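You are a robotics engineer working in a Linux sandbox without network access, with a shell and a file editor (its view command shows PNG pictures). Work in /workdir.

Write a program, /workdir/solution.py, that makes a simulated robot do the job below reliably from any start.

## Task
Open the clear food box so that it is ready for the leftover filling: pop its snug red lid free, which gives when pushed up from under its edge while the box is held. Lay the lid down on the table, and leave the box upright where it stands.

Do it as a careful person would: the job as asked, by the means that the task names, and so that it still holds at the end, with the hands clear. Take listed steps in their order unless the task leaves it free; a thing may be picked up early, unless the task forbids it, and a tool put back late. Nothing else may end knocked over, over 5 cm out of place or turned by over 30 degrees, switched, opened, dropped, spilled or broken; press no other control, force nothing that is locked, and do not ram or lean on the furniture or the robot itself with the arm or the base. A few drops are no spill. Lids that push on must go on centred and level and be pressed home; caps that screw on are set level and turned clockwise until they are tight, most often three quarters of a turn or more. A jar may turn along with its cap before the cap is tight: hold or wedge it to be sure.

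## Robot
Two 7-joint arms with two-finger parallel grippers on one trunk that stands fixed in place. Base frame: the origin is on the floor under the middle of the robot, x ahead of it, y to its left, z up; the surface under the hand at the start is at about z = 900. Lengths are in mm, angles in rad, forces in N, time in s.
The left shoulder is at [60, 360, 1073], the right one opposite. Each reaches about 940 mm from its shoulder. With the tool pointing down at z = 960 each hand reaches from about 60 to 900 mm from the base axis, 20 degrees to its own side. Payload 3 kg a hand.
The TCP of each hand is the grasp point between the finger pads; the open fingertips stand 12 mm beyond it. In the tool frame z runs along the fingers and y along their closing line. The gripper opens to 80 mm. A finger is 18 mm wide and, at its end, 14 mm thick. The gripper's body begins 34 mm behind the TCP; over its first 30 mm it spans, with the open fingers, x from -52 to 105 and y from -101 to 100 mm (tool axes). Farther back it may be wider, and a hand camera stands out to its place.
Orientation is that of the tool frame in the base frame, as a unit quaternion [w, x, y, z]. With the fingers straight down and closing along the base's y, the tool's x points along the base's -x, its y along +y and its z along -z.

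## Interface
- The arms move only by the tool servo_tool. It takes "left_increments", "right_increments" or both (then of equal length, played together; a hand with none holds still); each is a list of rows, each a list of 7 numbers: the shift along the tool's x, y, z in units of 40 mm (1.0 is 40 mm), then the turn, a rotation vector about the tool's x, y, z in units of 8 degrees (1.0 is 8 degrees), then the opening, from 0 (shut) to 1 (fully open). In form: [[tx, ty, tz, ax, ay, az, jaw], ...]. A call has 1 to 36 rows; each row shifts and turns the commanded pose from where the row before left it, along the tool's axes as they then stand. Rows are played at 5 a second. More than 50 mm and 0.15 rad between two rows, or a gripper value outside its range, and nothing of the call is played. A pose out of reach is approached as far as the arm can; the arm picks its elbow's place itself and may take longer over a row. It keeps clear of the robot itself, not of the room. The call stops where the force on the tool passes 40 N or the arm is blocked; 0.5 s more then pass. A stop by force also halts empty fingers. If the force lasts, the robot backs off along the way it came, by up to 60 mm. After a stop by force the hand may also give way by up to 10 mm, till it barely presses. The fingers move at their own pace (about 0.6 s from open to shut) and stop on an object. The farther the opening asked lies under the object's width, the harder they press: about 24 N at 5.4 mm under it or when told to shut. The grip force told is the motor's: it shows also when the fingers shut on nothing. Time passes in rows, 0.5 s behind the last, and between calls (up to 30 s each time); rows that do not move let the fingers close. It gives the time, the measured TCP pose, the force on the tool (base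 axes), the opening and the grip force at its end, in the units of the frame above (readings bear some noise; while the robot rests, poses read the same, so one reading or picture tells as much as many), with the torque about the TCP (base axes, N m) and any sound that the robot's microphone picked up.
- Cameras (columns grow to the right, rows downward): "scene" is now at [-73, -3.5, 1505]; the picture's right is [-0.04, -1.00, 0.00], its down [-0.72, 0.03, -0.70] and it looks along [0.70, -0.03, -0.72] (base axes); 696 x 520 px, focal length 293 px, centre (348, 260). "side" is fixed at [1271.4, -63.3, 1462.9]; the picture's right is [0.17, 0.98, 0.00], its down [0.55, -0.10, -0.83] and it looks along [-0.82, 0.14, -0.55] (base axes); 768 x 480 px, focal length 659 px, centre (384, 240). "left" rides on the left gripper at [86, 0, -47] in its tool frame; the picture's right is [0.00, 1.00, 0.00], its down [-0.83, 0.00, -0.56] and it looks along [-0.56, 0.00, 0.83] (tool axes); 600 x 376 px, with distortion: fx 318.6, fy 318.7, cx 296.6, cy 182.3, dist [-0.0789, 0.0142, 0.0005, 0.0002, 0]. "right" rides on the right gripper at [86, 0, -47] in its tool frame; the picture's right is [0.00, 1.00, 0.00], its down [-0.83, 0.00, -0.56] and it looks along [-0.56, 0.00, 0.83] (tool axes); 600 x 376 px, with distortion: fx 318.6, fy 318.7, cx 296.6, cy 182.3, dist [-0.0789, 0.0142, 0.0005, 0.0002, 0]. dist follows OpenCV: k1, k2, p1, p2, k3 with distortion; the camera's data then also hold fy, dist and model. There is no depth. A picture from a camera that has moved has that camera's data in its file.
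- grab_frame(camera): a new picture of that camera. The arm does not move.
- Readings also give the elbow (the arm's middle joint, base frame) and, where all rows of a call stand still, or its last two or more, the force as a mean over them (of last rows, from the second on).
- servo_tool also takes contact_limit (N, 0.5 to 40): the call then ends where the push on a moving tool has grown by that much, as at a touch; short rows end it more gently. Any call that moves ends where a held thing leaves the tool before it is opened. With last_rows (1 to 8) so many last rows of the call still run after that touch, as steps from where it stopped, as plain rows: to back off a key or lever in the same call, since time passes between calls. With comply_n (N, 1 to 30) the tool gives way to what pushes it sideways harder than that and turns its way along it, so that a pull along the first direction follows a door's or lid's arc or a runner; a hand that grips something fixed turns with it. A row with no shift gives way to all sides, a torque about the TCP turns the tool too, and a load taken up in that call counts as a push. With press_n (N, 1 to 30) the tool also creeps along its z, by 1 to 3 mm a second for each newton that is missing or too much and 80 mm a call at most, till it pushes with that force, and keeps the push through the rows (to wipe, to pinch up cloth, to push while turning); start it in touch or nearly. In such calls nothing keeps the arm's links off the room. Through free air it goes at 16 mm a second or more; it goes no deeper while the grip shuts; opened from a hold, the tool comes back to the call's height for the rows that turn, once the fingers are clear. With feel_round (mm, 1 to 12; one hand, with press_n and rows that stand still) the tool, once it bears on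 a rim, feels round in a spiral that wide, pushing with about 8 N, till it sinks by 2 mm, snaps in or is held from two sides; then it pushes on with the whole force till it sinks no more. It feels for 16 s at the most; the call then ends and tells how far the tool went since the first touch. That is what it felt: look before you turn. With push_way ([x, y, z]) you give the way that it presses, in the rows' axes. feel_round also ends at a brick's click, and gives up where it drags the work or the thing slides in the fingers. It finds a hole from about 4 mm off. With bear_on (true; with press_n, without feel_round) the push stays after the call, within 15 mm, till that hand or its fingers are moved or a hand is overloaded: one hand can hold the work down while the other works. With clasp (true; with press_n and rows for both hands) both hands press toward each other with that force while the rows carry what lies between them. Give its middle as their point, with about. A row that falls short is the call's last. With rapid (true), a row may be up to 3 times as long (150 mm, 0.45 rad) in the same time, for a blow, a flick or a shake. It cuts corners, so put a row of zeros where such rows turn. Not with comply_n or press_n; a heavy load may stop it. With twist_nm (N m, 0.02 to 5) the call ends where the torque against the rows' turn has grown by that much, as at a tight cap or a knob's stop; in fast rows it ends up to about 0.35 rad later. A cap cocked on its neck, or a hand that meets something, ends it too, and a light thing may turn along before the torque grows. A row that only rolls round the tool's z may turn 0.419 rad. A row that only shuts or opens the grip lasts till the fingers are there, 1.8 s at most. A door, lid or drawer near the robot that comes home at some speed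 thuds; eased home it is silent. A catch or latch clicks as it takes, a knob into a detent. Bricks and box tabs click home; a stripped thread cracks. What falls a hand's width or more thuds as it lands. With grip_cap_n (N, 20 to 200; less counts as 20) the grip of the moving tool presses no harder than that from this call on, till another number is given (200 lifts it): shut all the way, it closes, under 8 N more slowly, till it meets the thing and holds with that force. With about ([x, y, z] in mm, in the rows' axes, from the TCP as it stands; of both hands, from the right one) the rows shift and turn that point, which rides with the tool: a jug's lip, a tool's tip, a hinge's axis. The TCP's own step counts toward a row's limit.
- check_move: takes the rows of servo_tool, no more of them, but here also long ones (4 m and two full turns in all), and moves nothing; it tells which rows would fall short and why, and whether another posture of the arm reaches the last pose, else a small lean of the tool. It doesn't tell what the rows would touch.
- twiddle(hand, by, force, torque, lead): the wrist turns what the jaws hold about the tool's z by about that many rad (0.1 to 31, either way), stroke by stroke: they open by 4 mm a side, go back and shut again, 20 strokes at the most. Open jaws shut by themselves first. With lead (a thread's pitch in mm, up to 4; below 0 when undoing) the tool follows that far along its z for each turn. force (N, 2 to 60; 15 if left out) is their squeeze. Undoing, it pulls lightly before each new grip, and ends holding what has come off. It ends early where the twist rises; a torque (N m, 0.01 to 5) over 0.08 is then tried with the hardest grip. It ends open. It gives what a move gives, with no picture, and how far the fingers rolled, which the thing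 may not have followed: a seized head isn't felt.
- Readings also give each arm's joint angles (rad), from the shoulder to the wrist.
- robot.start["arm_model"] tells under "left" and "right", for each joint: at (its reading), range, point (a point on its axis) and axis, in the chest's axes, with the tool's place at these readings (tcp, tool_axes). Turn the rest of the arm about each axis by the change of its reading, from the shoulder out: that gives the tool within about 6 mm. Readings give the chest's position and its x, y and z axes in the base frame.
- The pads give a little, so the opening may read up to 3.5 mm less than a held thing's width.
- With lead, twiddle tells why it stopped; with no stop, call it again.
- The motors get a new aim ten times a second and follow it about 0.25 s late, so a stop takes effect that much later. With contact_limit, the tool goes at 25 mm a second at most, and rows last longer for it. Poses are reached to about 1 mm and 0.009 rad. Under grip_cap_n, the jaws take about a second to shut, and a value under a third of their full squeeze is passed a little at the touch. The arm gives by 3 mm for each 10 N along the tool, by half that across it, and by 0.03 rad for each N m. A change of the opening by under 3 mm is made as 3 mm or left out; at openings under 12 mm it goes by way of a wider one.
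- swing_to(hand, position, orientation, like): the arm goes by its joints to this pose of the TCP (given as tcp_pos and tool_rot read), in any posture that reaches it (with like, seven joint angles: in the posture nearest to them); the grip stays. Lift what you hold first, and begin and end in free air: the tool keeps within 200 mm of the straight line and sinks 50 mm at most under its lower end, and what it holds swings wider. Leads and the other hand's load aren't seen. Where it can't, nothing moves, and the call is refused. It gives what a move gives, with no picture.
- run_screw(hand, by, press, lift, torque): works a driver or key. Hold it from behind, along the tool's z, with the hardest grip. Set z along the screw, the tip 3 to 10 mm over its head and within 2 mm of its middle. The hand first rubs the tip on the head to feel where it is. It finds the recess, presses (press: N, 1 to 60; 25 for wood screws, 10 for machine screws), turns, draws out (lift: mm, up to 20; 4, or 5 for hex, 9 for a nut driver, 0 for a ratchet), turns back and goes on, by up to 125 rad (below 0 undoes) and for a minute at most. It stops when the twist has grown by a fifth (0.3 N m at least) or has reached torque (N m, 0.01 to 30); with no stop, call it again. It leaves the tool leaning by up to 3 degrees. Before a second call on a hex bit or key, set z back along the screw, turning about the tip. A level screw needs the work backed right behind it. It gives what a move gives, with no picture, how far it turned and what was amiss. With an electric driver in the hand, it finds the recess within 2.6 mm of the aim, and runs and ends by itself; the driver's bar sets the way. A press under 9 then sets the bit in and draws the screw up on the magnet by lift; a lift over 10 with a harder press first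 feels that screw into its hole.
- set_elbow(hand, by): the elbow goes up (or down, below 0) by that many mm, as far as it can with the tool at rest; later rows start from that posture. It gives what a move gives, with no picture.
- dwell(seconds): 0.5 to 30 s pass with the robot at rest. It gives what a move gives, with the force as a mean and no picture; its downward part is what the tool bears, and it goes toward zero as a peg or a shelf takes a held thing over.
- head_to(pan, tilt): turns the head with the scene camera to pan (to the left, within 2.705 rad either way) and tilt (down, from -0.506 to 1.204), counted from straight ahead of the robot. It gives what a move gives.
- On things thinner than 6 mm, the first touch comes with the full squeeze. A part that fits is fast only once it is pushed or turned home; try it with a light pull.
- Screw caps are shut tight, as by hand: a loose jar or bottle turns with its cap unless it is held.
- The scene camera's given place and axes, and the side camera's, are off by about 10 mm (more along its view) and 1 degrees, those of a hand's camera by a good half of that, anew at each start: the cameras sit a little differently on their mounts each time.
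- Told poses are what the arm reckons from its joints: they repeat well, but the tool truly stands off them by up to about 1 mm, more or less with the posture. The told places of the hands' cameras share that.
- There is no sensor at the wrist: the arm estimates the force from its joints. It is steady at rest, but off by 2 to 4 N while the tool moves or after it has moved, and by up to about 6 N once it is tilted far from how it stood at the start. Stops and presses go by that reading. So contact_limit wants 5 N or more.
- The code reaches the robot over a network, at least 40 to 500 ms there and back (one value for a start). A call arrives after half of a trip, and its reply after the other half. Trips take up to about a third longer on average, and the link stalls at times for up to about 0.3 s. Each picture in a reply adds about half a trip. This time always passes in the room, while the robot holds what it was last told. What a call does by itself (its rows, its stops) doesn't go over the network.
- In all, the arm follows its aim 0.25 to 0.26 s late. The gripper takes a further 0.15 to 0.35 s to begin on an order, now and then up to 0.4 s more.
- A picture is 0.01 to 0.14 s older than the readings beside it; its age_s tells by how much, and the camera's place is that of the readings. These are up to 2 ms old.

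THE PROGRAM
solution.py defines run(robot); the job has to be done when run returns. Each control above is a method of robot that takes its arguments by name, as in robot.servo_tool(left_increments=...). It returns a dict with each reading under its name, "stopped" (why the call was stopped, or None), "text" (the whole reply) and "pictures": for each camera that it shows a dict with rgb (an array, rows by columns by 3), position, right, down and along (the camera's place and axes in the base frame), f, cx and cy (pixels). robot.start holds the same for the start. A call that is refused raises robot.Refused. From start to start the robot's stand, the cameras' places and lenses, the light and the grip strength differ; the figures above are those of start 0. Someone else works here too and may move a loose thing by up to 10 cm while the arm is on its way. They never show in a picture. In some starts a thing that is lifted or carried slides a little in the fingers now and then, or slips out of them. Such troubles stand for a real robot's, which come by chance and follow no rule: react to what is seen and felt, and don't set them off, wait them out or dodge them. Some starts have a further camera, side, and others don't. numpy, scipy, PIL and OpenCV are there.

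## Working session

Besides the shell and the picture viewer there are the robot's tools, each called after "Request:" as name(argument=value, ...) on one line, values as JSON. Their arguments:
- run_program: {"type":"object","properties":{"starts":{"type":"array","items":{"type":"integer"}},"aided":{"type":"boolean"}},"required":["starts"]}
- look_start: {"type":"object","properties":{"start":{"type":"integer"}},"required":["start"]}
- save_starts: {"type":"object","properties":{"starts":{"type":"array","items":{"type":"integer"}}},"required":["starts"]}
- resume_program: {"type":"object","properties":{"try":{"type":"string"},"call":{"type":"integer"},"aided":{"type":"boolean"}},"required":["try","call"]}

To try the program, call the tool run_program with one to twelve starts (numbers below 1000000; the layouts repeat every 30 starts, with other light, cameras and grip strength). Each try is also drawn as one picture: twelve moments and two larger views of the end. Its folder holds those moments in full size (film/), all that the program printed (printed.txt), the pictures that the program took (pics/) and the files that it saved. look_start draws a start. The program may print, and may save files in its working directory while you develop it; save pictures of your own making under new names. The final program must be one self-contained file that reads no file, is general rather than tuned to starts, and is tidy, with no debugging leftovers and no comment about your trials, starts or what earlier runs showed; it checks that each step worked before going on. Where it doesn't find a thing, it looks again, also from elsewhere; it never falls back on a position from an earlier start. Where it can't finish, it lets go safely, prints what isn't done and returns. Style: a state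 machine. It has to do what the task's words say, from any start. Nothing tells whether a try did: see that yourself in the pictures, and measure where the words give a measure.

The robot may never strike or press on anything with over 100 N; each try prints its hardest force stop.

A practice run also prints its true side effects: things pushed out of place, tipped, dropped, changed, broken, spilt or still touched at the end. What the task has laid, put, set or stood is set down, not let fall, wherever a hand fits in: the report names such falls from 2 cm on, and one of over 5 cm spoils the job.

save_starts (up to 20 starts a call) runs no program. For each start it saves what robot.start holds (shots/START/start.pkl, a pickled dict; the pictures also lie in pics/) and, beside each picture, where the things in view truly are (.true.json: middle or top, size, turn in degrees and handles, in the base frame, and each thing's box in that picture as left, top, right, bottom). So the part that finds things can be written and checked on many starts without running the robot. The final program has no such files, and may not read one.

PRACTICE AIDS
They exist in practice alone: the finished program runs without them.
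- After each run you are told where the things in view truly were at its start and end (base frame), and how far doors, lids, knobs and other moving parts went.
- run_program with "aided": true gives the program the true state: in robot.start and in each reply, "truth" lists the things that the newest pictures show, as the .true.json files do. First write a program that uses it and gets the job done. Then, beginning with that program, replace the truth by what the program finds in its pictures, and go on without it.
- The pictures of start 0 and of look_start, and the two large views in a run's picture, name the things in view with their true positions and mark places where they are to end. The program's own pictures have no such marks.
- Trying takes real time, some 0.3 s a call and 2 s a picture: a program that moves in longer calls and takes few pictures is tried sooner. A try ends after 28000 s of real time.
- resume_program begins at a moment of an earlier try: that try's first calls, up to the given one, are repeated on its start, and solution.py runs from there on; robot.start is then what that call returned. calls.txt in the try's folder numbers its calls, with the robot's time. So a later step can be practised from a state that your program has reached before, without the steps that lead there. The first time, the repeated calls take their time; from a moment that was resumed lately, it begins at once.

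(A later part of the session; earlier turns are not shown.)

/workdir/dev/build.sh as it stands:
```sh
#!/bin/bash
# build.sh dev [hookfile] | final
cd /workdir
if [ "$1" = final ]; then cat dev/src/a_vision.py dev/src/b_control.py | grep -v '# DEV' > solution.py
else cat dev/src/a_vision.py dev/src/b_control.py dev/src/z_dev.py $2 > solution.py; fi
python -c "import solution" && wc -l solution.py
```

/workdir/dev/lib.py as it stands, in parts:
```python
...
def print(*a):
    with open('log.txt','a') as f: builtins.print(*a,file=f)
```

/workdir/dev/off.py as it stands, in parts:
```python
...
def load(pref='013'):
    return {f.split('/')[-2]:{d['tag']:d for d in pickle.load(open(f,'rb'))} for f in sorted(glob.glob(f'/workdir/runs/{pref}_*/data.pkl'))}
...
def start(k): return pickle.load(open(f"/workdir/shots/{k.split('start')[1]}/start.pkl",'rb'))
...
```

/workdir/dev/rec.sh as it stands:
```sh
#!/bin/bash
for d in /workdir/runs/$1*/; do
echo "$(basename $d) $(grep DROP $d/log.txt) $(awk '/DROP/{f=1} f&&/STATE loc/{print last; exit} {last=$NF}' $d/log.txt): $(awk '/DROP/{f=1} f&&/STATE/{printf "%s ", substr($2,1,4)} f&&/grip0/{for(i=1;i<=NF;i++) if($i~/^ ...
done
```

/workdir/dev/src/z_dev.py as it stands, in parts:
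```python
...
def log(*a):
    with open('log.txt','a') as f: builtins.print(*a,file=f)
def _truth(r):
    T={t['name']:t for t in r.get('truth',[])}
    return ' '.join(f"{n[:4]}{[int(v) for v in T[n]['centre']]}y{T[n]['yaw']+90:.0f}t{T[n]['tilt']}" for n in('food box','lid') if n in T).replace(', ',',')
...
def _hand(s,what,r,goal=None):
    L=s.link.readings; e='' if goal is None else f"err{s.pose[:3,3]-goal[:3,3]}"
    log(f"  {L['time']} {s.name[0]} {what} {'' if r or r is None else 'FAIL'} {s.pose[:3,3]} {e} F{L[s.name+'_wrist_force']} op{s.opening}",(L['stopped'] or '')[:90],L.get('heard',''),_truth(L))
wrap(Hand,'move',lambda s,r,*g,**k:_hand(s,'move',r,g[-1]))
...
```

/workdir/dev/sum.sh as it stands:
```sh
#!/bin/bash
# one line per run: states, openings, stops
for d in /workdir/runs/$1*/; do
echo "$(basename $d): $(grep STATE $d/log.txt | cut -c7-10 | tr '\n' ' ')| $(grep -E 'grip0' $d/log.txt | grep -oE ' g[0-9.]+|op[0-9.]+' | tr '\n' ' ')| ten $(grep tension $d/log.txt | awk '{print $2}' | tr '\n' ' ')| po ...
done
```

Request:
run_program(starts=[12,13,14,15,16,17,18,19,20,21,22,23], aided=true)

```text
start 12: the program ran to its end; ended at 129 s after 110 calls; force stops 0; side effects: none; picture: runs/020_start12/film.png
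truly, at the start (base frame, mm): food box middle [780.0, 50.0, 930.0], turned -90.0 degrees; lid middle [780.0, 50.0, 959.0], turned -90.0 degrees
truly, at the end (base frame, mm): food box middle [782.0, 51.0, 930.0], turned -91.0 degrees; lid middle [682.0, 100.0, 913.0], turned -93.0 degrees; right table drawer middle [829.0, -250.0, 778.0], slid to 0.0 (shut 0.0, open 360.0); stained baking tray middle [1089.0, -310.0, 912.0], turned -89.0 degrees; glass mixing bowl middle [1102.0, 52.0, 951.0], turned -90.0 degrees; pumpkin filling middle [1098.0, 51.0, 932.0]; left table drawer middle [829.0, 350.0, 778.0], slid to 0.0 (shut 0.0, open 360.0); burnt pumpkin scrap middle [1182.0, -176.0, 904.0], turned -90.0 degrees
truly, parts that move: right table drawer slides from 0 (shut) to 360 (open) mm: 0 at the start, 0 to 0 on the way, 0 at the end; left table drawer slides from 0 (shut) to 360 (open) mm: 0 at the start, 0 to 0 on the way, 0 at the end
Done: the box stands open in its place and its lid lies on the table.

start 13: the program ran to its end; ended at 76 s after 58 calls; force stops 0; side effects: none; picture: runs/020_start13/film.png
truly, at the start (base frame, mm): food box middle [830.0, 0.0, 930.0], turned -90.0 degrees; lid middle [830.0, 0.0, 959.0], turned -90.0 degrees
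truly, at the end (base frame, mm): food box middle [830.0, 0.0, 930.0], turned -90.0 degrees; lid middle [717.0, 41.0, 913.0], turned -91.0 degrees; right table drawer middle [879.0, -300.0, 778.0], slid to 0.0 (shut 0.0, open 360.0); stained baking tray middle [1139.0, -360.0, 912.0], turned -89.0 degrees; glass mixing bowl middle [1152.0, 2.0, 951.0], turned -90.0 degrees; pumpkin filling middle [1148.0, 1.0, 932.0]; left table drawer middle [879.0, 300.0, 778.0], slid to 0.0 (shut 0.0, open 360.0); burnt pumpkin scrap middle [1232.0, -226.0, 904.0], turned -90.0 degrees
truly, parts that move: right table drawer slides from 0 (shut) to 360 (open) mm: 0 at the start, 0 to 0 on the way, 0 at the end; left table drawer slides from 0 (shut) to 360 (open) mm: 0 at the start, 0 to 0 on the way, 0 at the end
Done: the box stands open in its place and its lid lies on the table.

start 14: the program ran to its end; ended at 82 s after 56 calls; force stops 0; side effects: none; picture: runs/020_start14/film.png
truly, at the start (base frame, mm): food box middle [780.0, 0.0, 930.0], turned -90.0 degrees; lid middle [780.0, 0.0, 959.0], turned -90.0 degrees
truly, at the end (base frame, mm): food box middle [780.0, 0.0, 930.0], turned -90.0 degrees; lid middle [663.0, 42.0, 913.0], turned -91.0 degrees; right table drawer middle [829.0, -300.0, 778.0], slid to 0.0 (shut 0.0, open 360.0); stained baking tray middle [1089.0, -360.0, 912.0], turned -89.0 degrees; glass mixing bowl middle [1102.0, 2.0, 951.0], turned -90.0 degrees; pumpkin filling middle [1098.0, 1.0, 932.0]; left table drawer middle [829.0, 300.0, 778.0], slid to 0.0 (shut 0.0, open 360.0); burnt pumpkin scrap middle [1182.0, -226.0, 904.0], turned -90.0 degrees
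truly, parts that move: right table drawer slides from 0 (shut) to 360 (open) mm: 0 at the start, 0 to 0 on the way, 0 at the end; left table drawer slides from 0 (shut) to 360 (open) mm: 0 at the start, 0 to 0 on the way, 0 at the end
Done: the box stands open in its place and its lid lies on the table.

start 15: the program ran to its end; ended at 104 s after 76 calls; force stops 0; side effects: none; picture: runs/020_start15/film.png
truly, at the start (base frame, mm): food box middle [780.0, 50.0, 930.0], turned -90.0 degrees; lid middle [780.0, 50.0, 959.0], turned -90.0 degrees
truly, at the end (base frame, mm): food box middle [780.0, 50.0, 930.0], turned -90.0 degrees; lid middle [664.0, 90.0, 913.0], turned -90.0 degrees; right table drawer middle [829.0, -250.0, 778.0], slid to 0.0 (shut 0.0, open 360.0); stained baking tray middle [1089.0, -310.0, 912.0], turned -89.0 degrees; glass mixing bowl middle [1103.0, 52.0, 951.0], turned -90.0 degrees; pumpkin filling middle [1098.0, 51.0, 932.0]; left table drawer middle [829.0, 350.0, 778.0], slid to 0.0 (shut 0.0, open 360.0); burnt pumpkin scrap middle [1182.0, -176.0, 904.0], turned -90.0 degrees
truly, parts that move: right table drawer slides from 0 (shut) to 360 (open) mm: 0 at the start, 0 to 0 on the way, 0 at the end; left table drawer slides from 0 (shut) to 360 (open) mm: 0 at the start, 0 to 0 on the way, 0 at the end
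Done: the box stands open in its place and its lid lies on the table.

start 16: the program ran to its end; ended at 104 s after 76 calls; force stops 0; side effects: none; picture: runs/020_start16/film.png
truly, at the start (base frame, mm): food box middle [830.0, 0.0, 930.0], turned -90.0 degrees; lid middle [830.0, 0.0, 959.0], turned -90.0 degrees
truly, at the end (base frame, mm): food box middle [830.0, 0.0, 930.0], turned -90.0 degrees; lid middle [716.0, 40.0, 913.0], turned -91.0 degrees; right table drawer middle [879.0, -300.0, 778.0], slid to 0.0 (shut 0.0, open 360.0); stained baking tray middle [1139.0, -360.0, 912.0], turned -89.0 degrees; glass mixing bowl middle [1152.0, 2.0, 951.0], turned -90.0 degrees; pumpkin filling middle [1148.0, 1.0, 932.0]; left table drawer middle [879.0, 300.0, 778.0], slid to 0.0 (shut 0.0, open 360.0); burnt pumpkin scrap middle [1232.0, -226.0, 904.0], turned -90.0 degrees
truly, parts that move: right table drawer slides from 0 (shut) to 360 (open) mm: 0 at the start, 0 to 0 on the way, 0 at the end; left table drawer slides from 0 (shut) to 360 (open) mm: 0 at the start, 0 to 0 on the way, 0 at the end
Done: the box stands open in its place and its lid lies on the table.

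start 17: the program ran to its end; ended at 154 s after 93 calls; force stops 0; side effects: none; picture: runs/020_start17/film.png
truly, at the start (base frame, mm): food box middle [780.0, 0.0, 930.0], turned -90.0 degrees; lid middle [780.0, 0.0, 959.0], turned -90.0 degrees
truly, at the end (base frame, mm): food box middle [781.0, 1.0, 930.0], turned -91.0 degrees; lid middle [667.0, 40.0, 913.0], turned -90.0 degrees; right table drawer middle [829.0, -300.0, 778.0], slid to 0.0 (shut 0.0, open 360.0); stained baking tray middle [1089.0, -360.0, 912.0], turned -89.0 degrees; glass mixing bowl middle [1102.0, 2.0, 951.0], turned -90.0 degrees; pumpkin filling middle [1098.0, 1.0, 932.0]; left table drawer middle [829.0, 300.0, 778.0], slid to 0.0 (shut 0.0, open 360.0); burnt pumpkin scrap middle [1182.0, -226.0, 904.0], turned -90.0 degrees
truly, parts that move: right table drawer slides from 0 (shut) to 360 (open) mm: 0 at the start, 0 to 0 on the way, 0 at the end; left table drawer slides from 0 (shut) to 360 (open) mm: 0 at the start, 0 to 0 on the way, 0 at the end
Done: the box stands open in its place and its lid lies on the table.

start 18: the program ran to its end; ended at 135 s after 88 calls; force stops 0; side effects: none; picture: runs/020_start18/film.png
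truly, at the start (base frame, mm): food box middle [780.0, 50.0, 930.0], turned -90.0 degrees
truly, at the end (base frame, mm): food box middle [780.0, 50.0, 930.0], turned -90.0 degrees; lid middle [667.0, 90.0, 913.0], turned -91.0 degrees; right table drawer middle [829.0, -250.0, 778.0], slid to 0.0 (shut 0.0, open 360.0); stained baking tray middle [1089.0, -310.0, 912.0], turned -89.0 degrees; glass mixing bowl middle [1103.0, 52.0, 951.0], turned -90.0 degrees; pumpkin filling middle [1098.0, 51.0, 932.0]; left table drawer middle [829.0, 350.0, 778.0], slid to 0.0 (shut 0.0, open 360.0); burnt pumpkin scrap middle [1182.0, -176.0, 904.0], turned -90.0 degrees
truly, parts that move: right table drawer slides from 0 (shut) to 360 (open) mm: 0 at the start, 0 to 0 on the way, 0 at the end; left table drawer slides from 0 (shut) to 360 (open) mm: 0 at the start, 0 to 0 on the way, 0 at the end
Done: the box stands open in its place and its lid lies on the table.

start 19: the program ran to its end; ended at 32 s after 35 calls; force stops 0; side effects: none; picture: runs/020_start19/film.png
truly, at the start (base frame, mm): food box middle [830.0, 0.0, 930.0], turned -90.0 degrees; lid middle [830.0, 0.0, 959.0], turned -90.0 degrees
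truly, at the end (base frame, mm): food box middle [830.0, 0.0, 930.0], turned -90.0 degrees
Not done: the lid is not popped free; the lid is not seen lying on the table; the box is not seen open and upright in its place.

start 20: the program ran to its end; ended at 129 s after 82 calls; force stops 0; side effects: none; picture: runs/020_start20/film.png
truly, at the start (base frame, mm): food box middle [780.0, 0.0, 930.0], turned -90.0 degrees; lid middle [780.0, 0.0, 959.0], turned -90.0 degrees
truly, at the end (base frame, mm): food box middle [786.0, 30.0, 930.0], turned -88.0 degrees; lid middle [668.0, 66.0, 913.0], turned -89.0 degrees; right table drawer middle [829.0, -300.0, 778.0], slid to 0.0 (shut 0.0, open 360.0); glass mixing bowl middle [1102.0, 2.0, 951.0], turned -90.0 degrees; pumpkin filling middle [1098.0, 1.0, 932.0]; left table drawer middle [829.0, 300.0, 778.0], slid to 0.0 (shut 0.0, open 360.0); stained baking tray middle [1089.0, -360.0, 912.0], turned -89.0 degrees; burnt pumpkin scrap middle [1182.0, -226.0, 904.0], turned -90.0 degrees
truly, parts that move: right table drawer slides from 0 (shut) to 360 (open) mm: 0 at the start, 0 to 0 on the way, 0 at the end; left table drawer slides from 0 (shut) to 360 (open) mm: 0 at the start, 0 to 0 on the way, 0 at the end
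Done: the box stands open in its place and its lid lies on the table.

start 21: the program ran to its end; ended at 69 s after 57 calls; force stops 0; side effects: none; picture: runs/020_start21/film.png
truly, at the start (base frame, mm): food box middle [830.0, 0.0, 930.0], turned -90.0 degrees; lid middle [830.0, 0.0, 959.0], turned -90.0 degrees
truly, at the end (base frame, mm): food box middle [830.0, 1.0, 930.0], turned -90.0 degrees; lid middle [715.0, 40.0, 913.0], turned -89.0 degrees; right table drawer middle [879.0, -300.0, 778.0], slid to 0.0 (shut 0.0, open 360.0); stained baking tray middle [1139.0, -360.0, 912.0], turned -89.0 degrees; glass mixing bowl middle [1152.0, 2.0, 951.0], turned -90.0 degrees; pumpkin filling middle [1148.0, 1.0, 932.0]; left table drawer middle [879.0, 300.0, 778.0], slid to 0.0 (shut 0.0, open 360.0); burnt pumpkin scrap middle [1232.0, -226.0, 904.0], turned -90.0 degrees
truly, parts that move: right table drawer slides from 0 (shut) to 360 (open) mm: 0 at the start, 0 to 0 on the way, 0 at the end; left table drawer slides from 0 (shut) to 360 (open) mm: 0 at the start, 0 to 0 on the way, 0 at the end
Done: the box stands open in its place and its lid lies on the table.

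start 22: the program ran to its end; ended at 81 s after 67 calls; force stops 0; side effects: none; picture: runs/020_start22/film.png
truly, at the start (base frame, mm): food box middle [780.0, 0.0, 930.0], turned -90.0 degrees; lid middle [780.0, 0.0, 959.0], turned -90.0 degrees
truly, at the end (base frame, mm): food box middle [780.0, 0.0, 930.0], turned -90.0 degrees; lid middle [664.0, 40.0, 913.0], turned -89.0 degrees; right table drawer middle [829.0, -300.0, 778.0], slid to 0.0 (shut 0.0, open 360.0); stained baking tray middle [1089.0, -360.0, 912.0], turned -89.0 degrees; glass mixing bowl middle [1102.0, 2.0, 951.0], turned -90.0 degrees; pumpkin filling middle [1098.0, 1.0, 932.0]; left table drawer middle [829.0, 300.0, 778.0], slid to 0.0 (shut 0.0, open 360.0); burnt pumpkin scrap middle [1182.0, -226.0, 904.0], turned -90.0 degrees
truly, parts that move: right table drawer slides from 0 (shut) to 360 (open) mm: 0 at the start, 0 to 0 on the way, 0 at the end; left table drawer slides from 0 (shut) to 360 (open) mm: 0 at the start, 0 to 0 on the way, 0 at the end
Done: the box stands open in its place and its lid lies on the table.

start 23: the program ran to its end; ended at 85 s after 74 calls; force stops 0; side effects: none; picture: runs/020_start23/film.png
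truly, at the start (base frame, mm): food box middle [830.0, 0.0, 930.0], turned -90.0 degrees; lid middle [830.0, 0.0, 959.0], turned -90.0 degrees
truly, at the end (base frame, mm): food box middle [830.0, 0.0, 930.0], turned -90.0 degrees; lid middle [712.0, 72.0, 913.0], turned -91.0 degrees; right table drawer middle [879.0, -300.0, 778.0], slid to 0.0 (shut 0.0, open 360.0); stained baking tray middle [1139.0, -360.0, 912.0], turned -89.0 degrees; glass mixing bowl middle [1152.0, 2.0, 951.0], turned -90.0 degrees; pumpkin filling middle [1148.0, 1.0, 932.0]; left table drawer middle [879.0, 300.0, 778.0], slid to 0.0 (shut 0.0, open 360.0); burnt pumpkin scrap middle [1232.0, -226.0, 904.0], turned -90.0 degrees
truly, parts that move: right table drawer slides from 0 (shut) to 360 (open) mm: 0 at the start, 0 to 0 on the way, 0 at the end; left table drawer slides from 0 (shut) to 360 (open) mm: 0 at the start, 0 to 0 on the way, 0 at the end
Done: the box stands open in its place and its lid lies on the table.
```

```bash
cd /workdir; dev/rec.sh 020
```

```text
020_start12 DROP fault 0 lid[780,50,959]y0t0: find hold (op78.0) surv pinc (op0.0) loca pinc (op16.7) loca pinc (op19.0) pop_ carr F loca fetc (op10.9) carr F loca chec | food[782,51,930]y-1t0 lid[682,100,913]y-3t3  END True True True
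020_start13 DROP fault 1 lid[717,41,913]y-1t3: find hold (op77.8) surv pinc (op18.9) pop_ carr lay_ loca chec | food[830,0,930]y0t0 lid[717,41,913]y-1t3  END True True True
020_start14 DROP fault 2 lid[663,42,913]y-1t3: find hold (op77.4) surv pinc (op18.9) pop_ carr lay_ loca chec | food[780,0,930]y0t0 lid[663,42,913]y-1t3  END True True True
020_start15 DROP fault 3 lid[780,50,959]y0t0: find hold (op77.8) surv pinc (op20.6) loca pinc (op19.2) pop_ carr lay_ loca chec | food[780,50,930]y0t0 lid[664,90,913]y0t3  END True True True
020_start16 DROP fault 4 lid[830,0,959]y0t0: find hold (op77.5) surv pinc (op20.4) loca pinc (op19.8) pop_ carr lay_ loca chec | food[830,0,930]y0t0 lid[716,40,913]y-1t3  END True True True
020_start17 DROP fault 5 lid[781,1,960]y-1t0: find hold (op77.8) surv pinc (op21.6) loca pinc (op21.3) loca pinc (op19.8) pop_ carr lay_ loca chec | food[781,1,930]y-1t0 lid[667,40,913]y0t3  END True True True
020_start18 DROP fault 6 lid[667,90,913]y-1t3: find hold (op77.5) surv pinc (op19.2) pop_ carr lay_ loca chec | food[780,50,930]y0t0 lid[667,90,913]y-1t3  END True True True
020_start19 DROP fault 7 : find give | food[830,0,930]y0t0  END False False False
020_start20 DROP fault 8 lid[668,66,913]y1t3: find hold (op0.0) back hold back hold (op77.8) surv pinc (op19.2) pop_ carr lay_ loca chec | food[786,30,930]y2t0 lid[668,66,913]y1t3  END True True True
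020_start21 DROP fault 9 lid[715,40,913]y1t3: find hold (op77.5) surv pinc (op19.0) pop_ carr lay_ loca chec | food[830,1,930]y0t0 lid[715,40,913]y1t3  END True True True
020_start22 DROP fault 10 lid[664,40,913]y1t3: find hold F find hold (op77.4) surv pinc (op18.9) pop_ carr lay_ loca chec | food[780,0,930]y0t0 lid[664,40,913]y1t3  END True True True
020_start23 DROP fault 11 lid[712,72,913]y-1t3: find hold back hold F find hold (op77.6) surv pinc (op18.9) pop_ carr lay_ loca chec | food[830,0,930]y0t0 lid[712,72,913]y-1t3  END True True True
```

```bash
cd /workdir; awk '/STATE pop/{f=1} f' runs/020_start12/log.txt | cut -c1-230; head -14 runs/020_start23/log.txt | cut -c1-200; grep rough runs/020_start1[89]/log.txt
```

```text
STATE pop_lid
    tension -1.1
  82.3 l move  [729.7  55.5 980.4] err[ 0.3  0.  -0.4] F[-1.1, 1.4, -2.8] op19.0  pop food[780,50,930]y0t0 lid[780,51,973]y0t0
    tension 1.1
  84.7 l move  [729.6  55.6 994.7] err[ 0.2  0.1 -0.1] F[-1.6, 1.9, -2.7] op19.0   food[780,50,930]y0t0 lid[780,51,987]y0t0
    tension 1.1
    find#17 [779.1  50.2 980.4] h-0.3 t0.7 share 0.51 cal True
STATE carry_lid
  88.0 l move FAIL [700.3  64.6 996. ] err[ 81.8 -29.9  46.5] F[-2.7, 1.9, -1.7] op0.0 stopped in row 3 (left hand): the held thing left the tool; the commanded pose is now the   food[780,50,930]y0t0 lid[755,53,966]y-7t15
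  89.6 l grip12 g0.1  [700.5  64.4 996.1]  F[-2.7, 1.6, -1.5] op12.0   food[780,51,930]y0t0 lid[755,54,965]y-7t13
  90.7 l move  [689.2  64.5 998.7] err[ 0.3  0.1 -0.4] F[-1.3, 0.5, -1.7] op12.0   food[780,50,930]y0t0 lid[755,53,965]y-7t13
  92.1 l move  [ 658.8   64.6 1087.9] err[-1.1  0.  -1.2] F[-0.7, 0.5, -3.4] op12.0   food[780,51,930]y0t0 lid[755,53,965]y-7t13
STATE locate_lid
  93.9 l move  [ 610.1  219.  1101.1] err[-0.  -0.7  1.2] F[-1.6, -0.6, -3.2] op12.0   food[780,50,930]y0t0 lid[755,53,965]y-7t13
    find#18 [758.6  52.7 955.7] h-6.5 t13.6 share 0.81 cal True
    refine [759.   51.7 954.3] h-6.6 t12.5 n 1 mount [-4.7 -1.8 -7.4] [ 0.3 -0.1  0.5]
STATE fetch_lid
  96.7 r grip80 g0.0  [779.6 -12.7 932.9]  F[-1.8, 0.2, -0.1] op79.9   food[780,51,930]y0t0 lid[755,54,965]y-7t13
  98.7 r move  [779.8 -66.3 932.8] err[ 0.4  0.2 -0.1] F[-1.3, -0.4, -1.4] op79.9   food[780,51,930]y0t0 lid[755,54,965]y-7t13
  100.2 r move  [ 779.1  -66.7 1062.7] err[-0.3 -0.2 -0.2] F[-1.6, -0.9, 0.2] op79.9   food[780,51,930]y0t0 lid[755,54,965]y-7t13
  102.4 l move  [ 684.    21.4 1077. ] err[-0.1  0.7  0.6] F[-0.8, 1.3, -1.6] op22.0   food[780,51,930]y0t0 lid[755,54,965]y-7t13
    find#19 [756.6  55.3 959.2] h-6.7 t13.1 share 0.90 cal True
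    refine [756.4  56.2 959.9] h-6.7 t12.1 n 1 mount [-4.7 -1.7 -7.4] [ 0.3 -0.   0.5]
  105.4 l move  [ 703.    92.8 1023.4] err[-0.   0.3 -0.2] F[-2.5, -0.1, -0.7] op22.0   food[780,51,930]y0t0 lid[755,54,965]y-7t13
    find#20 [756.6  53.5 957.7] h-6.7 t13.3 share 0.79 cal True
    refine [756.6  52.9 957.9] h-6.8 t13.9 n 2 mount [-4.7 -2.5 -7.1] [-0.1 -0.   0.5]
  109.2 l move  [707.2  59.  983.3] err[ 0.4 -0.1  0.4] F[-1.6, 1.2, -1.2] op22.0   food[780,51,930]y0t0 lid[755,54,965]y-7t13
  110.8 l move  [709.6  58.2 971. ] err[-0.1 -0.4 -0.3] F[-1.6, 1.4, 0.1] op22.0   food[781,50,930]y0t0 lid[755,53,966]y-7t16
  112.4 l grip0 g29.2  [710.   58.9 971.2]  F[-1.6, 1.8, 0.8] op10.9   food[781,51,930]y0t0 lid[755,54,965]y-7t15
  114.2 l move  [ 710.    58.8 1004.3] err[ 0.  -0.1 -0.4] F[-1.3, 2.3, -2.4] op10.9   food[781,51,930]y0t0 lid[755,54,998]y-7t15
    find#21 [757.   53.6 991.4] h-6.8 t15.0 share 0.85 cal True
STATE carry_lid
  118.0 l move FAIL [618.1  93.5 992.3] err[-3.4  4.4 46.8] F[-1.1, 0.2, 0.4] op0.0 stopped in row 11 (left hand): the held thing left the tool; the commanded pose is now the  food[782,51,930]y-1t0 lid[682,100,915]y-3t3
  119.6 l grip12 g0.1  [618.5  93.6 992.4]  F[-1.3, 0.0, -0.3] op12.0   food[782,51,930]y-1t0 lid[682,100,913]y-3t3
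  120.6 l move  [614.9  94.2 995.4] err[-0.6  0.2  0. ] F[-0.4, 0.8, -1.3] op12.0   food[782,51,930]y-1t0 lid[682,100,913]y-3t3
  121.9 l move  [ 608.6   94.7 1085.2] err[ 0.8 -0.2 -0.2] F[-1.5, 1.3, -2.8] op12.0   food[782,51,930]y-1t0 lid[682,100,913]y-3t3
STATE locate_lid
  123.5 l move  [ 609.8  219.3 1099.5] err[-0.3 -0.4 -0.4] F[-3.0, 1.4, -1.8] op12.0   food[782,51,930]y-1t0 lid[682,100,913]y-3t3
    find#22 [682.1 102.  904.7] h-3.0 t4.1 share 0.87 cal True
    refine [682.2 101.9 903.9] h-3.1 t4.4 n 1 mount [-4.6 -1.7 -7.5] [ 0.3 -0.1  0.5]
STATE check_box
  126.4 r grip80 g0.0  [ 779.1  -66.  1063. ]  F[-1.5, -0.9, 0.0] op79.9   food[782,51,930]y-1t0 lid[682,100,913]y-3t3
  127.6 r move  [ 779.7 -140.3 1090.6] err[-0.5 -0.   0.7] F[-0.4, 0.0, -0.1] op79.9   food[782,51,930]y-1t0 lid[682,100,913]y-3t3
    box [783.1  49.7 899.9] h0.0 t0.0
END True True True
DROP fault 11
STATE find_box
    find#0 None share 0.65 cal True
    find#1 None share 0.65 cal True
STATE hold_box
  4.4 r grip80 g0.0  [ 512.1 -208.2 1183.4]  F[-0.1, 0.0, 0.0] op79.9   food[830,0,930]y0t0 lid[830,0,959]y0t0
  7.6 r swing  [ 856.8 -204.1 1090.9] err[-0.5  0.   0.9] F[-0.8, 3.2, 1.8] op79.9   food[830,0,930]y0t0 lid[830,0,959]y0t0
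  8.3 r move  [ 858.3 -204.2 1089.3] err[ 1.  -0.1 -0.7] F[0.9, 3.3, -0.1] op79.9   food[830,0,930]y0t0 lid[830,0,959]y0t0
    find#2 [830.7   0.2 951.7] h-0.0 t0.0 share 0.97 cal True
    refine [830.8   0.5 952.5] h-0.0 t0.0 n 1 mount [ 1.  -4.2 -5.6] [ 0.3 -0.2 -0.5]
STATE back_off
  11.0 r grip80 g0.1  [ 858.3 -204.1 1089.1]  F[1.2, 3.3, -0.1] op79.9   food[830,0,930]y0t0 lid[830,0,959]y0t0
STATE hold_box
  12.2 r grip80 g0.0  [ 858.3 -204.2 1089.1]  F[0.7, 3.3, -0.4] op79.9   food[830,0,930]y0t0 lid[830,0,959]y0t0
runs/020_start18/log.txt:rough [784.9  54.8 951.3] h-2.2 t0.0
runs/020_start18/log.txt:rough [790.6  52.9 951.3] h-0.0 t0.0
runs/020_start18/log.txt:rough [780.4  56.8 951.3] h-2.8 t0.0
runs/020_start19/log.txt:rough [756.9  -2.8 951.3] h-0.6 t0.0
runs/020_start19/log.txt:rough [760.9  -1.3 951.3] h0.0 t0.0
runs/020_start19/log.txt:rough [766.8 -15.2 951.3] h0.9 t0.0
runs/020_start19/log.txt:rough [768.2  10.7 951.3] h-1.6 t0.0
```

```bash
cd /workdir; dev/build.sh dev
```

```text
1022 solution.py
```

Request:
run_program(starts=[12,3,300,301,302,303,304,305,306,307,308,309])

```text
start 12: the program ran to its end; ended at 66 s after 56 calls; force stops 0; side effects: none; picture: runs/021_start12/film.png
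truly, at the start (base frame, mm): food box middle [780.0, 50.0, 930.0], turned -90.0 degrees; lid middle [780.0, 50.0, 959.0], turned -90.0 degrees
truly, at the end (base frame, mm): food box middle [780.0, 50.0, 930.0], turned -90.0 degrees; lid middle [664.0, 90.0, 913.0], turned -91.0 degrees; right table drawer middle [829.0, -250.0, 778.0], slid to 0.0 (shut 0.0, open 360.0); stained baking tray middle [1089.0, -310.0, 912.0], turned -89.0 degrees; glass mixing bowl middle [1102.0, 52.0, 951.0], turned -90.0 degrees; pumpkin filling middle [1098.0, 51.0, 932.0]; left table drawer middle [829.0, 350.0, 778.0], slid to 0.0 (shut 0.0, open 360.0); burnt pumpkin scrap middle [1182.0, -176.0, 904.0], turned -90.0 degrees
truly, parts that move: right table drawer slides from 0 (shut) to 360 (open) mm: 0 at the start, 0 to 0 on the way, 0 at the end; left table drawer slides from 0 (shut) to 360 (open) mm: 0 at the start, 0 to 0 on the way, 0 at the end
Done: the box stands open in its place and its lid lies on the table.

start 3: the program ran to its end; ended at 73 s after 56 calls; force stops 0; side effects: none; picture: runs/021_start3/film.png
truly, at the start (base frame, mm): food box middle [780.0, 50.0, 930.0], turned -90.0 degrees; lid middle [780.0, 50.0, 959.0], turned -90.0 degrees
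truly, at the end (base frame, mm): food box middle [780.0, 50.0, 930.0], turned -90.0 degrees; lid middle [663.0, 91.0, 913.0], turned -90.0 degrees; right table drawer middle [829.0, -250.0, 778.0], slid to 0.0 (shut 0.0, open 360.0); stained baking tray middle [1089.0, -310.0, 912.0], turned -89.0 degrees; glass mixing bowl middle [1103.0, 52.0, 951.0], turned -90.0 degrees; pumpkin filling middle [1098.0, 51.0, 932.0]; left table drawer middle [829.0, 350.0, 778.0], slid to 0.0 (shut 0.0, open 360.0); burnt pumpkin scrap middle [1182.0, -176.0, 904.0], turned -90.0 degrees
truly, parts that move: right table drawer slides from 0 (shut) to 360 (open) mm: 0 at the start, 0 to 0 on the way, 0 at the end; left table drawer slides from 0 (shut) to 360 (open) mm: 0 at the start, 0 to 0 on the way, 0 at the end
Done: the box stands open in its place and its lid lies on the table.

start 300: the program ran to its end; ended at 79 s after 56 calls; force stops 0; side effects: none; picture: runs/021_start300/film.png
truly, at the start (base frame, mm): food box middle [780.0, 50.0, 930.0], turned -90.0 degrees; lid middle [780.0, 50.0, 959.0], turned -90.0 degrees; left table drawer middle [829.0, 350.0, 778.0], slid to 0.0 (shut 0.0, open 360.0)
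truly, at the end (base frame, mm): food box middle [780.0, 50.0, 930.0], turned -90.0 degrees; lid middle [663.0, 163.0, 913.0], turned -90.0 degrees; right table drawer middle [829.0, -250.0, 778.0], slid to 0.0 (shut 0.0, open 360.0); stained baking tray middle [1089.0, -310.0, 912.0], turned -89.0 degrees; glass mixing bowl middle [1103.0, 52.0, 951.0], turned -90.0 degrees; pumpkin filling middle [1098.0, 51.0, 932.0]; left table drawer middle [829.0, 350.0, 778.0], slid to 0.0 (shut 0.0, open 360.0); burnt pumpkin scrap middle [1182.0, -176.0, 904.0], turned -90.0 degrees
truly, parts that move: left table drawer slides from 0 (shut) to 360 (open) mm: 0 at the start, 0 to 0 on the way, 0 at the end; right table drawer slides from 0 (shut) to 360 (open) mm: 0 at the start, 0 to 0 on the way, 0 at the end
Done: the box stands open in its place and its lid lies on the table.

start 301: the program ran to its end; ended at 68 s after 58 calls; force stops 0; side effects: none; picture: runs/021_start301/film.png
truly, at the start (base frame, mm): food box middle [830.0, 0.0, 930.0], turned -90.0 degrees; lid middle [830.0, 0.0, 959.0], turned -90.0 degrees
truly, at the end (base frame, mm): food box middle [830.0, 0.0, 930.0], turned -90.0 degrees; lid middle [713.0, 152.0, 913.0], turned -90.0 degrees; right table drawer middle [879.0, -300.0, 778.0], slid to 0.0 (shut 0.0, open 360.0); stained baking tray middle [1139.0, -360.0, 912.0], turned -89.0 degrees; glass mixing bowl middle [1152.0, 2.0, 951.0], turned -90.0 degrees; pumpkin filling middle [1148.0, 1.0, 932.0]; left table drawer middle [879.0, 300.0, 778.0], slid to 0.0 (shut 0.0, open 360.0); burnt pumpkin scrap middle [1232.0, -226.0, 904.0], turned -90.0 degrees
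truly, parts that move: right table drawer slides from 0 (shut) to 360 (open) mm: 0 at the start, 0 to 0 on the way, 0 at the end; left table drawer slides from 0 (shut) to 360 (open) mm: 0 at the start, 0 to 0 on the way, 0 at the end
Done: the box stands open in its place and its lid lies on the table.

start 302: the program ran to its end; ended at 83 s after 59 calls; force stops 0; side effects: none; picture: runs/021_start302/film.png
truly, at the start (base frame, mm): food box middle [780.0, 0.0, 930.0], turned -90.0 degrees; lid middle [780.0, 0.0, 959.0], turned -90.0 degrees
truly, at the end (base frame, mm): food box middle [780.0, 0.0, 930.0], turned -90.0 degrees; lid middle [665.0, 54.0, 913.0], turned -90.0 degrees; right table drawer middle [829.0, -300.0, 778.0], slid to 0.0 (shut 0.0, open 360.0); stained baking tray middle [1089.0, -360.0, 912.0], turned -89.0 degrees; glass mixing bowl middle [1102.0, 2.0, 951.0], turned -90.0 degrees; pumpkin filling middle [1098.0, 1.0, 932.0]; left table drawer middle [829.0, 300.0, 778.0], slid to 0.0 (shut 0.0, open 360.0); burnt pumpkin scrap middle [1182.0, -226.0, 904.0], turned -90.0 degrees
truly, parts that move: right table drawer slides from 0 (shut) to 360 (open) mm: 0 at the start, 0 to 0 on the way, 0 at the end; left table drawer slides from 0 (shut) to 360 (open) mm: 0 at the start, 0 to 0 on the way, 0 at the end
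Done: the box stands open in its place and its lid lies on the table.

start 303: the program ran to its end; ended at 76 s after 60 calls; force stops 0; side effects: none; picture: runs/021_start303/film.png
truly, at the start (base frame, mm): food box middle [780.0, 50.0, 930.0], turned -90.0 degrees; lid middle [780.0, 50.0, 959.0], turned -90.0 degrees; left table drawer middle [829.0, 350.0, 778.0], slid to 0.0 (shut 0.0, open 360.0)
truly, at the end (base frame, mm): food box middle [780.0, 50.0, 930.0], turned -90.0 degrees; lid middle [668.0, 91.0, 913.0], turned -90.0 degrees; right table drawer middle [829.0, -250.0, 778.0], slid to 0.0 (shut 0.0, open 360.0); stained baking tray middle [1089.0, -310.0, 912.0], turned -89.0 degrees; glass mixing bowl middle [1103.0, 52.0, 951.0], turned -90.0 degrees; pumpkin filling middle [1098.0, 51.0, 932.0]; left table drawer middle [829.0, 350.0, 778.0], slid to 0.0 (shut 0.0, open 360.0); burnt pumpkin scrap middle [1182.0, -176.0, 904.0], turned -90.0 degrees
truly, parts that move: left table drawer slides from 0 (shut) to 360 (open) mm: 0 at the start, 0 to 0 on the way, 0 at the end; right table drawer slides from 0 (shut) to 360 (open) mm: 0 at the start, 0 to 0 on the way, 0 at the end
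Done: the box stands open in its place and its lid lies on the table.

start 304: the program ran to its end; ended at 72 s after 57 calls; force stops 0; side effects: none; picture: runs/021_start304/film.png
truly, at the start (base frame, mm): food box middle [830.0, 0.0, 930.0], turned -90.0 degrees; lid middle [830.0, 0.0, 959.0], turned -90.0 degrees
truly, at the end (base frame, mm): food box middle [830.0, 1.0, 930.0], turned -90.0 degrees; lid middle [714.0, 41.0, 913.0], turned -89.0 degrees; right table drawer middle [879.0, -300.0, 778.0], slid to 0.0 (shut 0.0, open 360.0); stained baking tray middle [1139.0, -360.0, 912.0], turned -89.0 degrees; glass mixing bowl middle [1152.0, 2.0, 951.0], turned -90.0 degrees; pumpkin filling middle [1148.0, 1.0, 932.0]; left table drawer middle [879.0, 300.0, 778.0], slid to 0.0 (shut 0.0, open 360.0); burnt pumpkin scrap middle [1232.0, -226.0, 904.0], turned -90.0 degrees
truly, parts that move: right table drawer slides from 0 (shut) to 360 (open) mm: 0 at the start, 0 to 0 on the way, 0 at the end; left table drawer slides from 0 (shut) to 360 (open) mm: 0 at the start, 0 to 0 on the way, 0 at the end
Done: the box stands open in its place and its lid lies on the table.

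start 305: the program ran to its end; ended at 95 s after 56 calls; force stops 0; side effects: none; picture: runs/021_start305/film.png
truly, at the start (base frame, mm): food box middle [780.0, 0.0, 930.0], turned -90.0 degrees; lid middle [780.0, 0.0, 959.0], turned -90.0 degrees
truly, at the end (base frame, mm): food box middle [780.0, 0.0, 930.0], turned -90.0 degrees; lid middle [664.0, 39.0, 913.0], turned -91.0 degrees; right table drawer middle [829.0, -300.0, 778.0], slid to 0.0 (shut 0.0, open 360.0); stained baking tray middle [1089.0, -360.0, 912.0], turned -89.0 degrees; glass mixing bowl middle [1102.0, 2.0, 951.0], turned -90.0 degrees; pumpkin filling middle [1098.0, 1.0, 932.0]; left table drawer middle [829.0, 300.0, 778.0], slid to 0.0 (shut 0.0, open 360.0); burnt pumpkin scrap middle [1182.0, -226.0, 904.0], turned -90.0 degrees
truly, parts that move: right table drawer slides from 0 (shut) to 360 (open) mm: 0 at the start, 0 to 0 on the way, 0 at the end; left table drawer slides from 0 (shut) to 360 (open) mm: 0 at the start, 0 to 0 on the way, 0 at the end
Done: the box stands open in its place and its lid lies on the table.

start 306: the program ran to its end; ended at 75 s after 57 calls; force stops 0; side effects: none; picture: runs/021_start306/film.png
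truly, at the start (base frame, mm): food box middle [780.0, 50.0, 930.0], turned -90.0 degrees; lid middle [780.0, 50.0, 959.0], turned -90.0 degrees; right table drawer middle [829.0, -250.0, 778.0], slid to 0.0 (shut 0.0, open 360.0)
truly, at the end (base frame, mm): food box middle [780.0, 50.0, 930.0], turned -90.0 degrees; lid middle [664.0, 210.0, 913.0], turned -90.0 degrees; right table drawer middle [829.0, -250.0, 778.0], slid to 0.0 (shut 0.0, open 360.0); left table drawer middle [829.0, 350.0, 778.0], slid to 0.0 (shut 0.0, open 360.0); stained baking tray middle [1089.0, -310.0, 912.0], turned -89.0 degrees; glass mixing bowl middle [1103.0, 52.0, 951.0], turned -90.0 degrees; pumpkin filling middle [1098.0, 51.0, 932.0]; burnt pumpkin scrap middle [1182.0, -176.0, 904.0], turned -90.0 degrees
truly, parts that move: right table drawer slides from 0 (shut) to 360 (open) mm: 0 at the start, 0 to 0 on the way, 0 at the end; left table drawer slides from 0 (shut) to 360 (open) mm: 0 at the start, 0 to 0 on the way, 0 at the end
Done: the box stands open in its place and its lid lies on the table.

start 307: the program ran to its end; ended at 81 s after 58 calls; force stops 0; side effects: none; picture: runs/021_start307/film.png
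truly, at the start (base frame, mm): food box middle [830.0, 0.0, 930.0], turned -90.0 degrees; lid middle [830.0, 0.0, 959.0], turned -90.0 degrees
truly, at the end (base frame, mm): food box middle [830.0, 0.0, 930.0], turned -90.0 degrees; lid middle [716.0, 40.0, 913.0], turned -89.0 degrees; right table drawer middle [879.0, -300.0, 778.0], slid to 0.0 (shut 0.0, open 360.0); stained baking tray middle [1139.0, -360.0, 912.0], turned -89.0 degrees; glass mixing bowl middle [1152.0, 2.0, 951.0], turned -90.0 degrees; pumpkin filling middle [1148.0, 1.0, 932.0]; left table drawer middle [879.0, 300.0, 778.0], slid to 0.0 (shut 0.0, open 360.0); burnt pumpkin scrap middle [1232.0, -226.0, 904.0], turned -90.0 degrees
truly, parts that move: right table drawer slides from 0 (shut) to 360 (open) mm: 0 at the start, 0 to 0 on the way, 0 at the end; left table drawer slides from 0 (shut) to 360 (open) mm: 0 at the start, 0 to 0 on the way, 0 at the end
Done: the box stands open in its place and its lid lies on the table.

start 308: the program ran to its end; ended at 67 s after 56 calls; force stops 0; side effects: none; picture: runs/021_start308/film.png
truly, at the start (base frame, mm): food box middle [780.0, 0.0, 930.0], turned -90.0 degrees; lid middle [780.0, 0.0, 959.0], turned -90.0 degrees
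truly, at the end (base frame, mm): food box middle [780.0, 0.0, 930.0], turned -90.0 degrees; lid middle [666.0, 39.0, 913.0], turned -90.0 degrees; right table drawer middle [829.0, -300.0, 778.0], slid to 0.0 (shut 0.0, open 360.0); stained baking tray middle [1089.0, -360.0, 912.0], turned -89.0 degrees; glass mixing bowl middle [1102.0, 2.0, 951.0], turned -90.0 degrees; pumpkin filling middle [1098.0, 1.0, 932.0]; left table drawer middle [829.0, 300.0, 778.0], slid to 0.0 (shut 0.0, open 360.0); burnt pumpkin scrap middle [1182.0, -226.0, 904.0], turned -90.0 degrees
truly, parts that move: right table drawer slides from 0 (shut) to 360 (open) mm: 0 at the start, 0 to 0 on the way, 0 at the end; left table drawer slides from 0 (shut) to 360 (open) mm: 0 at the start, 0 to 0 on the way, 0 at the end
Done: the box stands open in its place and its lid lies on the table.

start 309: the program ran to its end; ended at 91 s after 59 calls; force stops 0; side effects: none; picture: runs/021_start309/film.png
truly, at the start (base frame, mm): food box middle [780.0, 50.0, 930.0], turned -90.0 degrees; lid middle [780.0, 50.0, 959.0], turned -90.0 degrees
truly, at the end (base frame, mm): food box middle [780.0, 50.0, 930.0], turned -89.0 degrees; lid middle [664.0, 90.0, 913.0], turned -90.0 degrees; right table drawer middle [829.0, -250.0, 778.0], slid to 0.0 (shut 0.0, open 360.0); stained baking tray middle [1089.0, -310.0, 912.0], turned -89.0 degrees; glass mixing bowl middle [1103.0, 52.0, 951.0], turned -90.0 degrees; pumpkin filling middle [1098.0, 51.0, 932.0]; left table drawer middle [829.0, 350.0, 778.0], slid to 0.0 (shut 0.0, open 360.0); burnt pumpkin scrap middle [1182.0, -176.0, 904.0], turned -90.0 degrees
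truly, parts that move: right table drawer slides from 0 (shut) to 360 (open) mm: 0 at the start, 0 to 0 on the way, 0 at the end; left table drawer slides from 0 (shut) to 360 (open) mm: 0 at the start, 0 to 0 on the way, 0 at the end
Done: the box stands open in its place and its lid lies on the table.
```

```bash
cd /workdir; dev/sum.sh 021
```

```text
021_start12: find hold surv pinc pop_ carr lay_ loca chec |  g29.0 op78.0  g28.2 op19.5 | ten 0.3 1.4 1.9 | pop 1 FAIL 0 None 1 |  spot [-116. 40.] 0.023 | minshare 0.49 | t14.2 END True True True
021_start3: find hold surv pinc pop_ carr lay_ loca chec |  g35.9 op77.7  g35.4 op19.2 | ten 0.0 0.9 1.2 | pop 1 FAIL 0 None 0 |  spot [-116. 40.] 0.011 | minshare 0.50 | t12.0 END True True True
021_start300: find hold surv pinc pop_ carr lay_ loca chec |  g21.9 op77.7  g22.0 op19.4 | ten -0.1 1.9 2.4 | pop 1 FAIL 0 None 0 |  spot [-116. 112.] 0.005 | minshare 0.73 | t12.5 END True True True
021_start301: find hold surv pinc pop_ carr lay_ loca chec |  g31.7 op77.5  g32.4 op19.2 | ten -0.7 0.4 1.5 | pop 1 FAIL 0 None 0 |  spot [-116. 152.] 0.000 | minshare 0.68 | t14.6 END True True True
021_start302: find hold surv pinc pop_ carr lay_ loca chec |  g27.3 op78.0  g26.9 op19.5 | ten -1.6 -0.8 -1.1 | pop 1 FAIL 0 None 0 |  spot [-116. 52.] 0.006 | minshare 0.72 | t12.0 END True True True
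021_start303: find hold surv pinc pop_ carr lay_ loca chec |  g41.3 op77.5  g41.0 op19.1 | ten -0.4 1.1 0.7 | pop 1 FAIL 0 None 0 |  spot [-116. 40.] 0.006 | minshare 0.70 | t14.4 END True True True
021_start304: find hold surv pinc pop_ carr lay_ loca chec |  g27.9 op77.5  g27.7 op19.2 | ten -1.6 0.6 0.7 | pop 1 FAIL 0 None 1 |  spot [-116. 40.] 0.024 | minshare 0.67 | t12.9 END True True True
021_start305: find hold surv pinc pop_ carr lay_ loca chec |  g40.5 op77.7  g41.1 op19.2 | ten -0.4 0.7 0.8 | pop 1 FAIL 0 None 1 |  spot [-116. 40.] 0.001 | minshare 0.62 | t13.0 END True True True
021_start306: find hold surv pinc pop_ carr lay_ loca chec |  g33.8 op78.0  g33.9 op19.1 | ten -0.9 2.0 1.3 | pop 1 FAIL 1 None 0 |  spot [-116. 160.] 0.003 | minshare 0.67 | t13.1 END True True True
021_start307: find hold surv pinc pop_ carr lay_ loca chec |  g23.8 op77.9  g24.1 op19.5 | ten -1.7 0.1 -0.2 | pop 1 FAIL 0 None 1 |  spot [-116. 40.] 0.010 | minshare 0.65 | t13.0 END True True True
021_start308: find hold surv pinc pop_ carr lay_ loca chec |  g30.2 op77.6  g30.4 op19.1 | ten -1.8 0.6 0.4 | pop 1 FAIL 0 None 0 |  spot [-116. 40.] 0.011 | minshare 0.60 | t16.2 END True True True
021_start309: find hold surv pinc pop_ carr lay_ loca chec |  g41.3 op77.5  g41.0 op19.1 | ten -2.4 0.2 0.2 | pop 1 FAIL 0 None 0 |  spot [-116. 40.] 0.011 | minshare 0.66 | t14.3 END True True True
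```

```bash
cd /workdir; grep -B5 -A4 FAIL runs/021_start306/log.txt | cut -c1-220; for r in 016 021; do for d in runs/${r}_*; do awk '/STATE lay_lid/{f=1} f&&/move/{print; exit}' $d/log.txt | cut -c1-100; done; done | awk '{print $0}' | head -24; cat runs/021_start306/calls.txt | sed -n 36,46p | cut -c1-200
```

```text
  59.8 l move  [621.1 214.4 939.2] err[1.  0.8 0.3] F[-1.2, -1.2, -0.7] op19.1   
  61.5 l grip32 g0.0  [620.4 213.7 938. ]  F[-0.6, -0.6, -0.2] op32.1   
  62.8 l move  [611.1 213.3 941.9] err[-0.1 -0.2  0.9] F[-0.9, 0.0, -0.9] op32.1   
  64.3 l move  [ 588.3  213.9 1030.9] err[-0.1  1.  -0.1] F[-1.3, 0.0, -0.6] op32.1   
STATE locate_lid
  65.3 l move FAIL [ 594.7  215.  1050.9] err[-15.4  -4.6 -49.7] F[-0.7, -0.2, -0.6] op32.1   
    find#11 [663.2 219.1 905.1] h-0.7 t2.9 share 0.78 cal True
    refine [665.1 210.3 899.2] h-0.0 t1.1 n 1 mount [5.7 2.1 7.4] [ 0.2  0.1 -0.5]
STATE check_box
  68.7 r grip80 g0.1  [779.9 -13.2 933.9]  F[1.2, 0.2, 0.1] op80.0   
  63.1 l move  [621.6 157.9 938.8] err[0.1 0.3 0.4] F[-0.2, 1.9, 1.6] op19.1   
  53.1 l move  [671.3  46.1 939.8] err[0.2 0.8 0.9] F[0.5, 0.7, -0.1] op19.2   
  57.5 l move  [619.8  44.9 939.5] err[0.3 0.2 0.7] F[0.1, 0.5, 2.5] op18.8   
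  50.3 l move  [670.2  56.3 939.8] err[-0.2 -0.5  1.1] F[0.7, 1.1, 3.4] op19.2   
  53.0 l move  [619.5  44.7 938.8] err[ 0.8 -0.3  0.9] F[-2.5, 2.3, 6.1] op19.2   
  54.9 l move  [620.7  68.8 938.1] err[ 0.4 -0.3  0.1] F[2.2, 0.7, -0.9] op19.2   
  53.7 l move  [620.7  44.8 938.4] err[0.3 0.6 0.2] F[2.9, -0.4, -4.0] op19.2   
  57.5 l move  [620.5  44.6 938.9] err[-0.1 -0.2  0.8] F[-1.9, 0.3, 1.4] op19.2   
  53.7 l move  [619.2  77.3 938.3] err[ 0.  -0.2  0.6] F[-0.9, -0.4, 0.9] op19.4   
  49.0 l move  [620.8  45.3 938.8] err[0.1 0.7 0.4] F[-0.3, 1.4, 2.3] op19.4   
  51.7 l move  [620.9  94.6 938.3] err[0.6 0.1 0.3] F[1.5, 0.1, 1.9] op18.9   
  62.6 l move  [670.   44.1 939. ] err[-0.7 -0.   0.5] F[-1.3, -2.1, 2.0] op19.2   
  51.6 l move  [620.2  94.8 939.8] err[ 0.2 -0.4  0.8] F[-2.2, 0.2, -0.9] op19.0   
  57.4 l move  [619.   95.  939.7] err[-0.4  0.6  0.8] F[1.4, -0.9, 1.5] op18.9   
  62.3 l move  [620.1 167.  938.8] err[ 0.4 -0.   0.6] F[0.7, -1.2, 1.3] op19.4   
  53.6 l move  [670.  155.  940.2] err[-0.8 -1.2  0.4] F[0.1, 1.2, 0.5] op19.0   
  65.2 l move  [619.8  57.9 937.8] err[ 0.1 -0.1 -0.4] F[1.6, -0.2, -0.1] op19.2   
  60.0 l move  [622.   94.4 938.4] err[ 0.1 -0.9  0.6] F[-1.8, -0.3, 3.4] op18.9   
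  56.3 l move  [670.3  45.2 937.2] err[ 0.2 -0.1 -0.3] F[-0.3, -1.3, 0.0] op19.2   
  74.5 l move  [621.3  44.5 939.7] err[ 0.7 -0.4  0.6] F[0.1, -0.5, 1.2] op19.0   
  59.8 l move  [621.1 214.4 939.2] err[1.  0.8 0.3] F[-1.2, -1.2, -0.7] op19.1   
  64.2 l move  [670.1  44.8 937.9] err[-0.2  0.4  0.2] F[-0.1, 1.1, 3.2] op19.1   
  52.0 l move  [623.   43.7 942.3] err[ 0.8 -0.4  1.8] F[0.7, 0.1, 3.6] op19.1   
  71.7 l move  [620.   94.7 938.7] err[-0.2  0.   0.4] F[-2.6, 1.8, -0.3] op19.1   
36 46.3 s servo_tool
37 47.5 s dwell
38 49.0 s servo_tool
39 50.1 s dwell
40 51.4 s dwell
41 51.5 s grab_frame
42 56.6 s servo_tool
43 57.8 s dwell
44 58.0 s grab_frame
45 59.8 s servo_tool
46 61.5 s servo_tool
```

```bash
cd /workdir
python - <<'E'
p='dev/src/z_dev.py'; s=open(p).read()
s=s.replace("L.get('heard',''),_truth(L))","L.get('heard',''),_truth(L),'J',[round(v,2) for v in L[s.name+'_joint angles']])\n    if r is False or r is np.False_: log('      TEXT',L['text'][:500].replace(chr(10),' | '))")
open(p,'w').write(s)
E
dev/build.sh dev; python -c "
import pickle;d=pickle.load(open('/workdir/shots/0/start.pkl','rb'));print(d['arm_model']['left']['range'])"
```

```text
1023 solution.py
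[[-2.86234, 2.86234], [-1.72788, 1.72788], [-2.86234, 2.86234], [0.10472, 3.03687], [-2.86234, 2.86234], [-0.57596, 3.12414], [-3.64774, 2.07694]]
```

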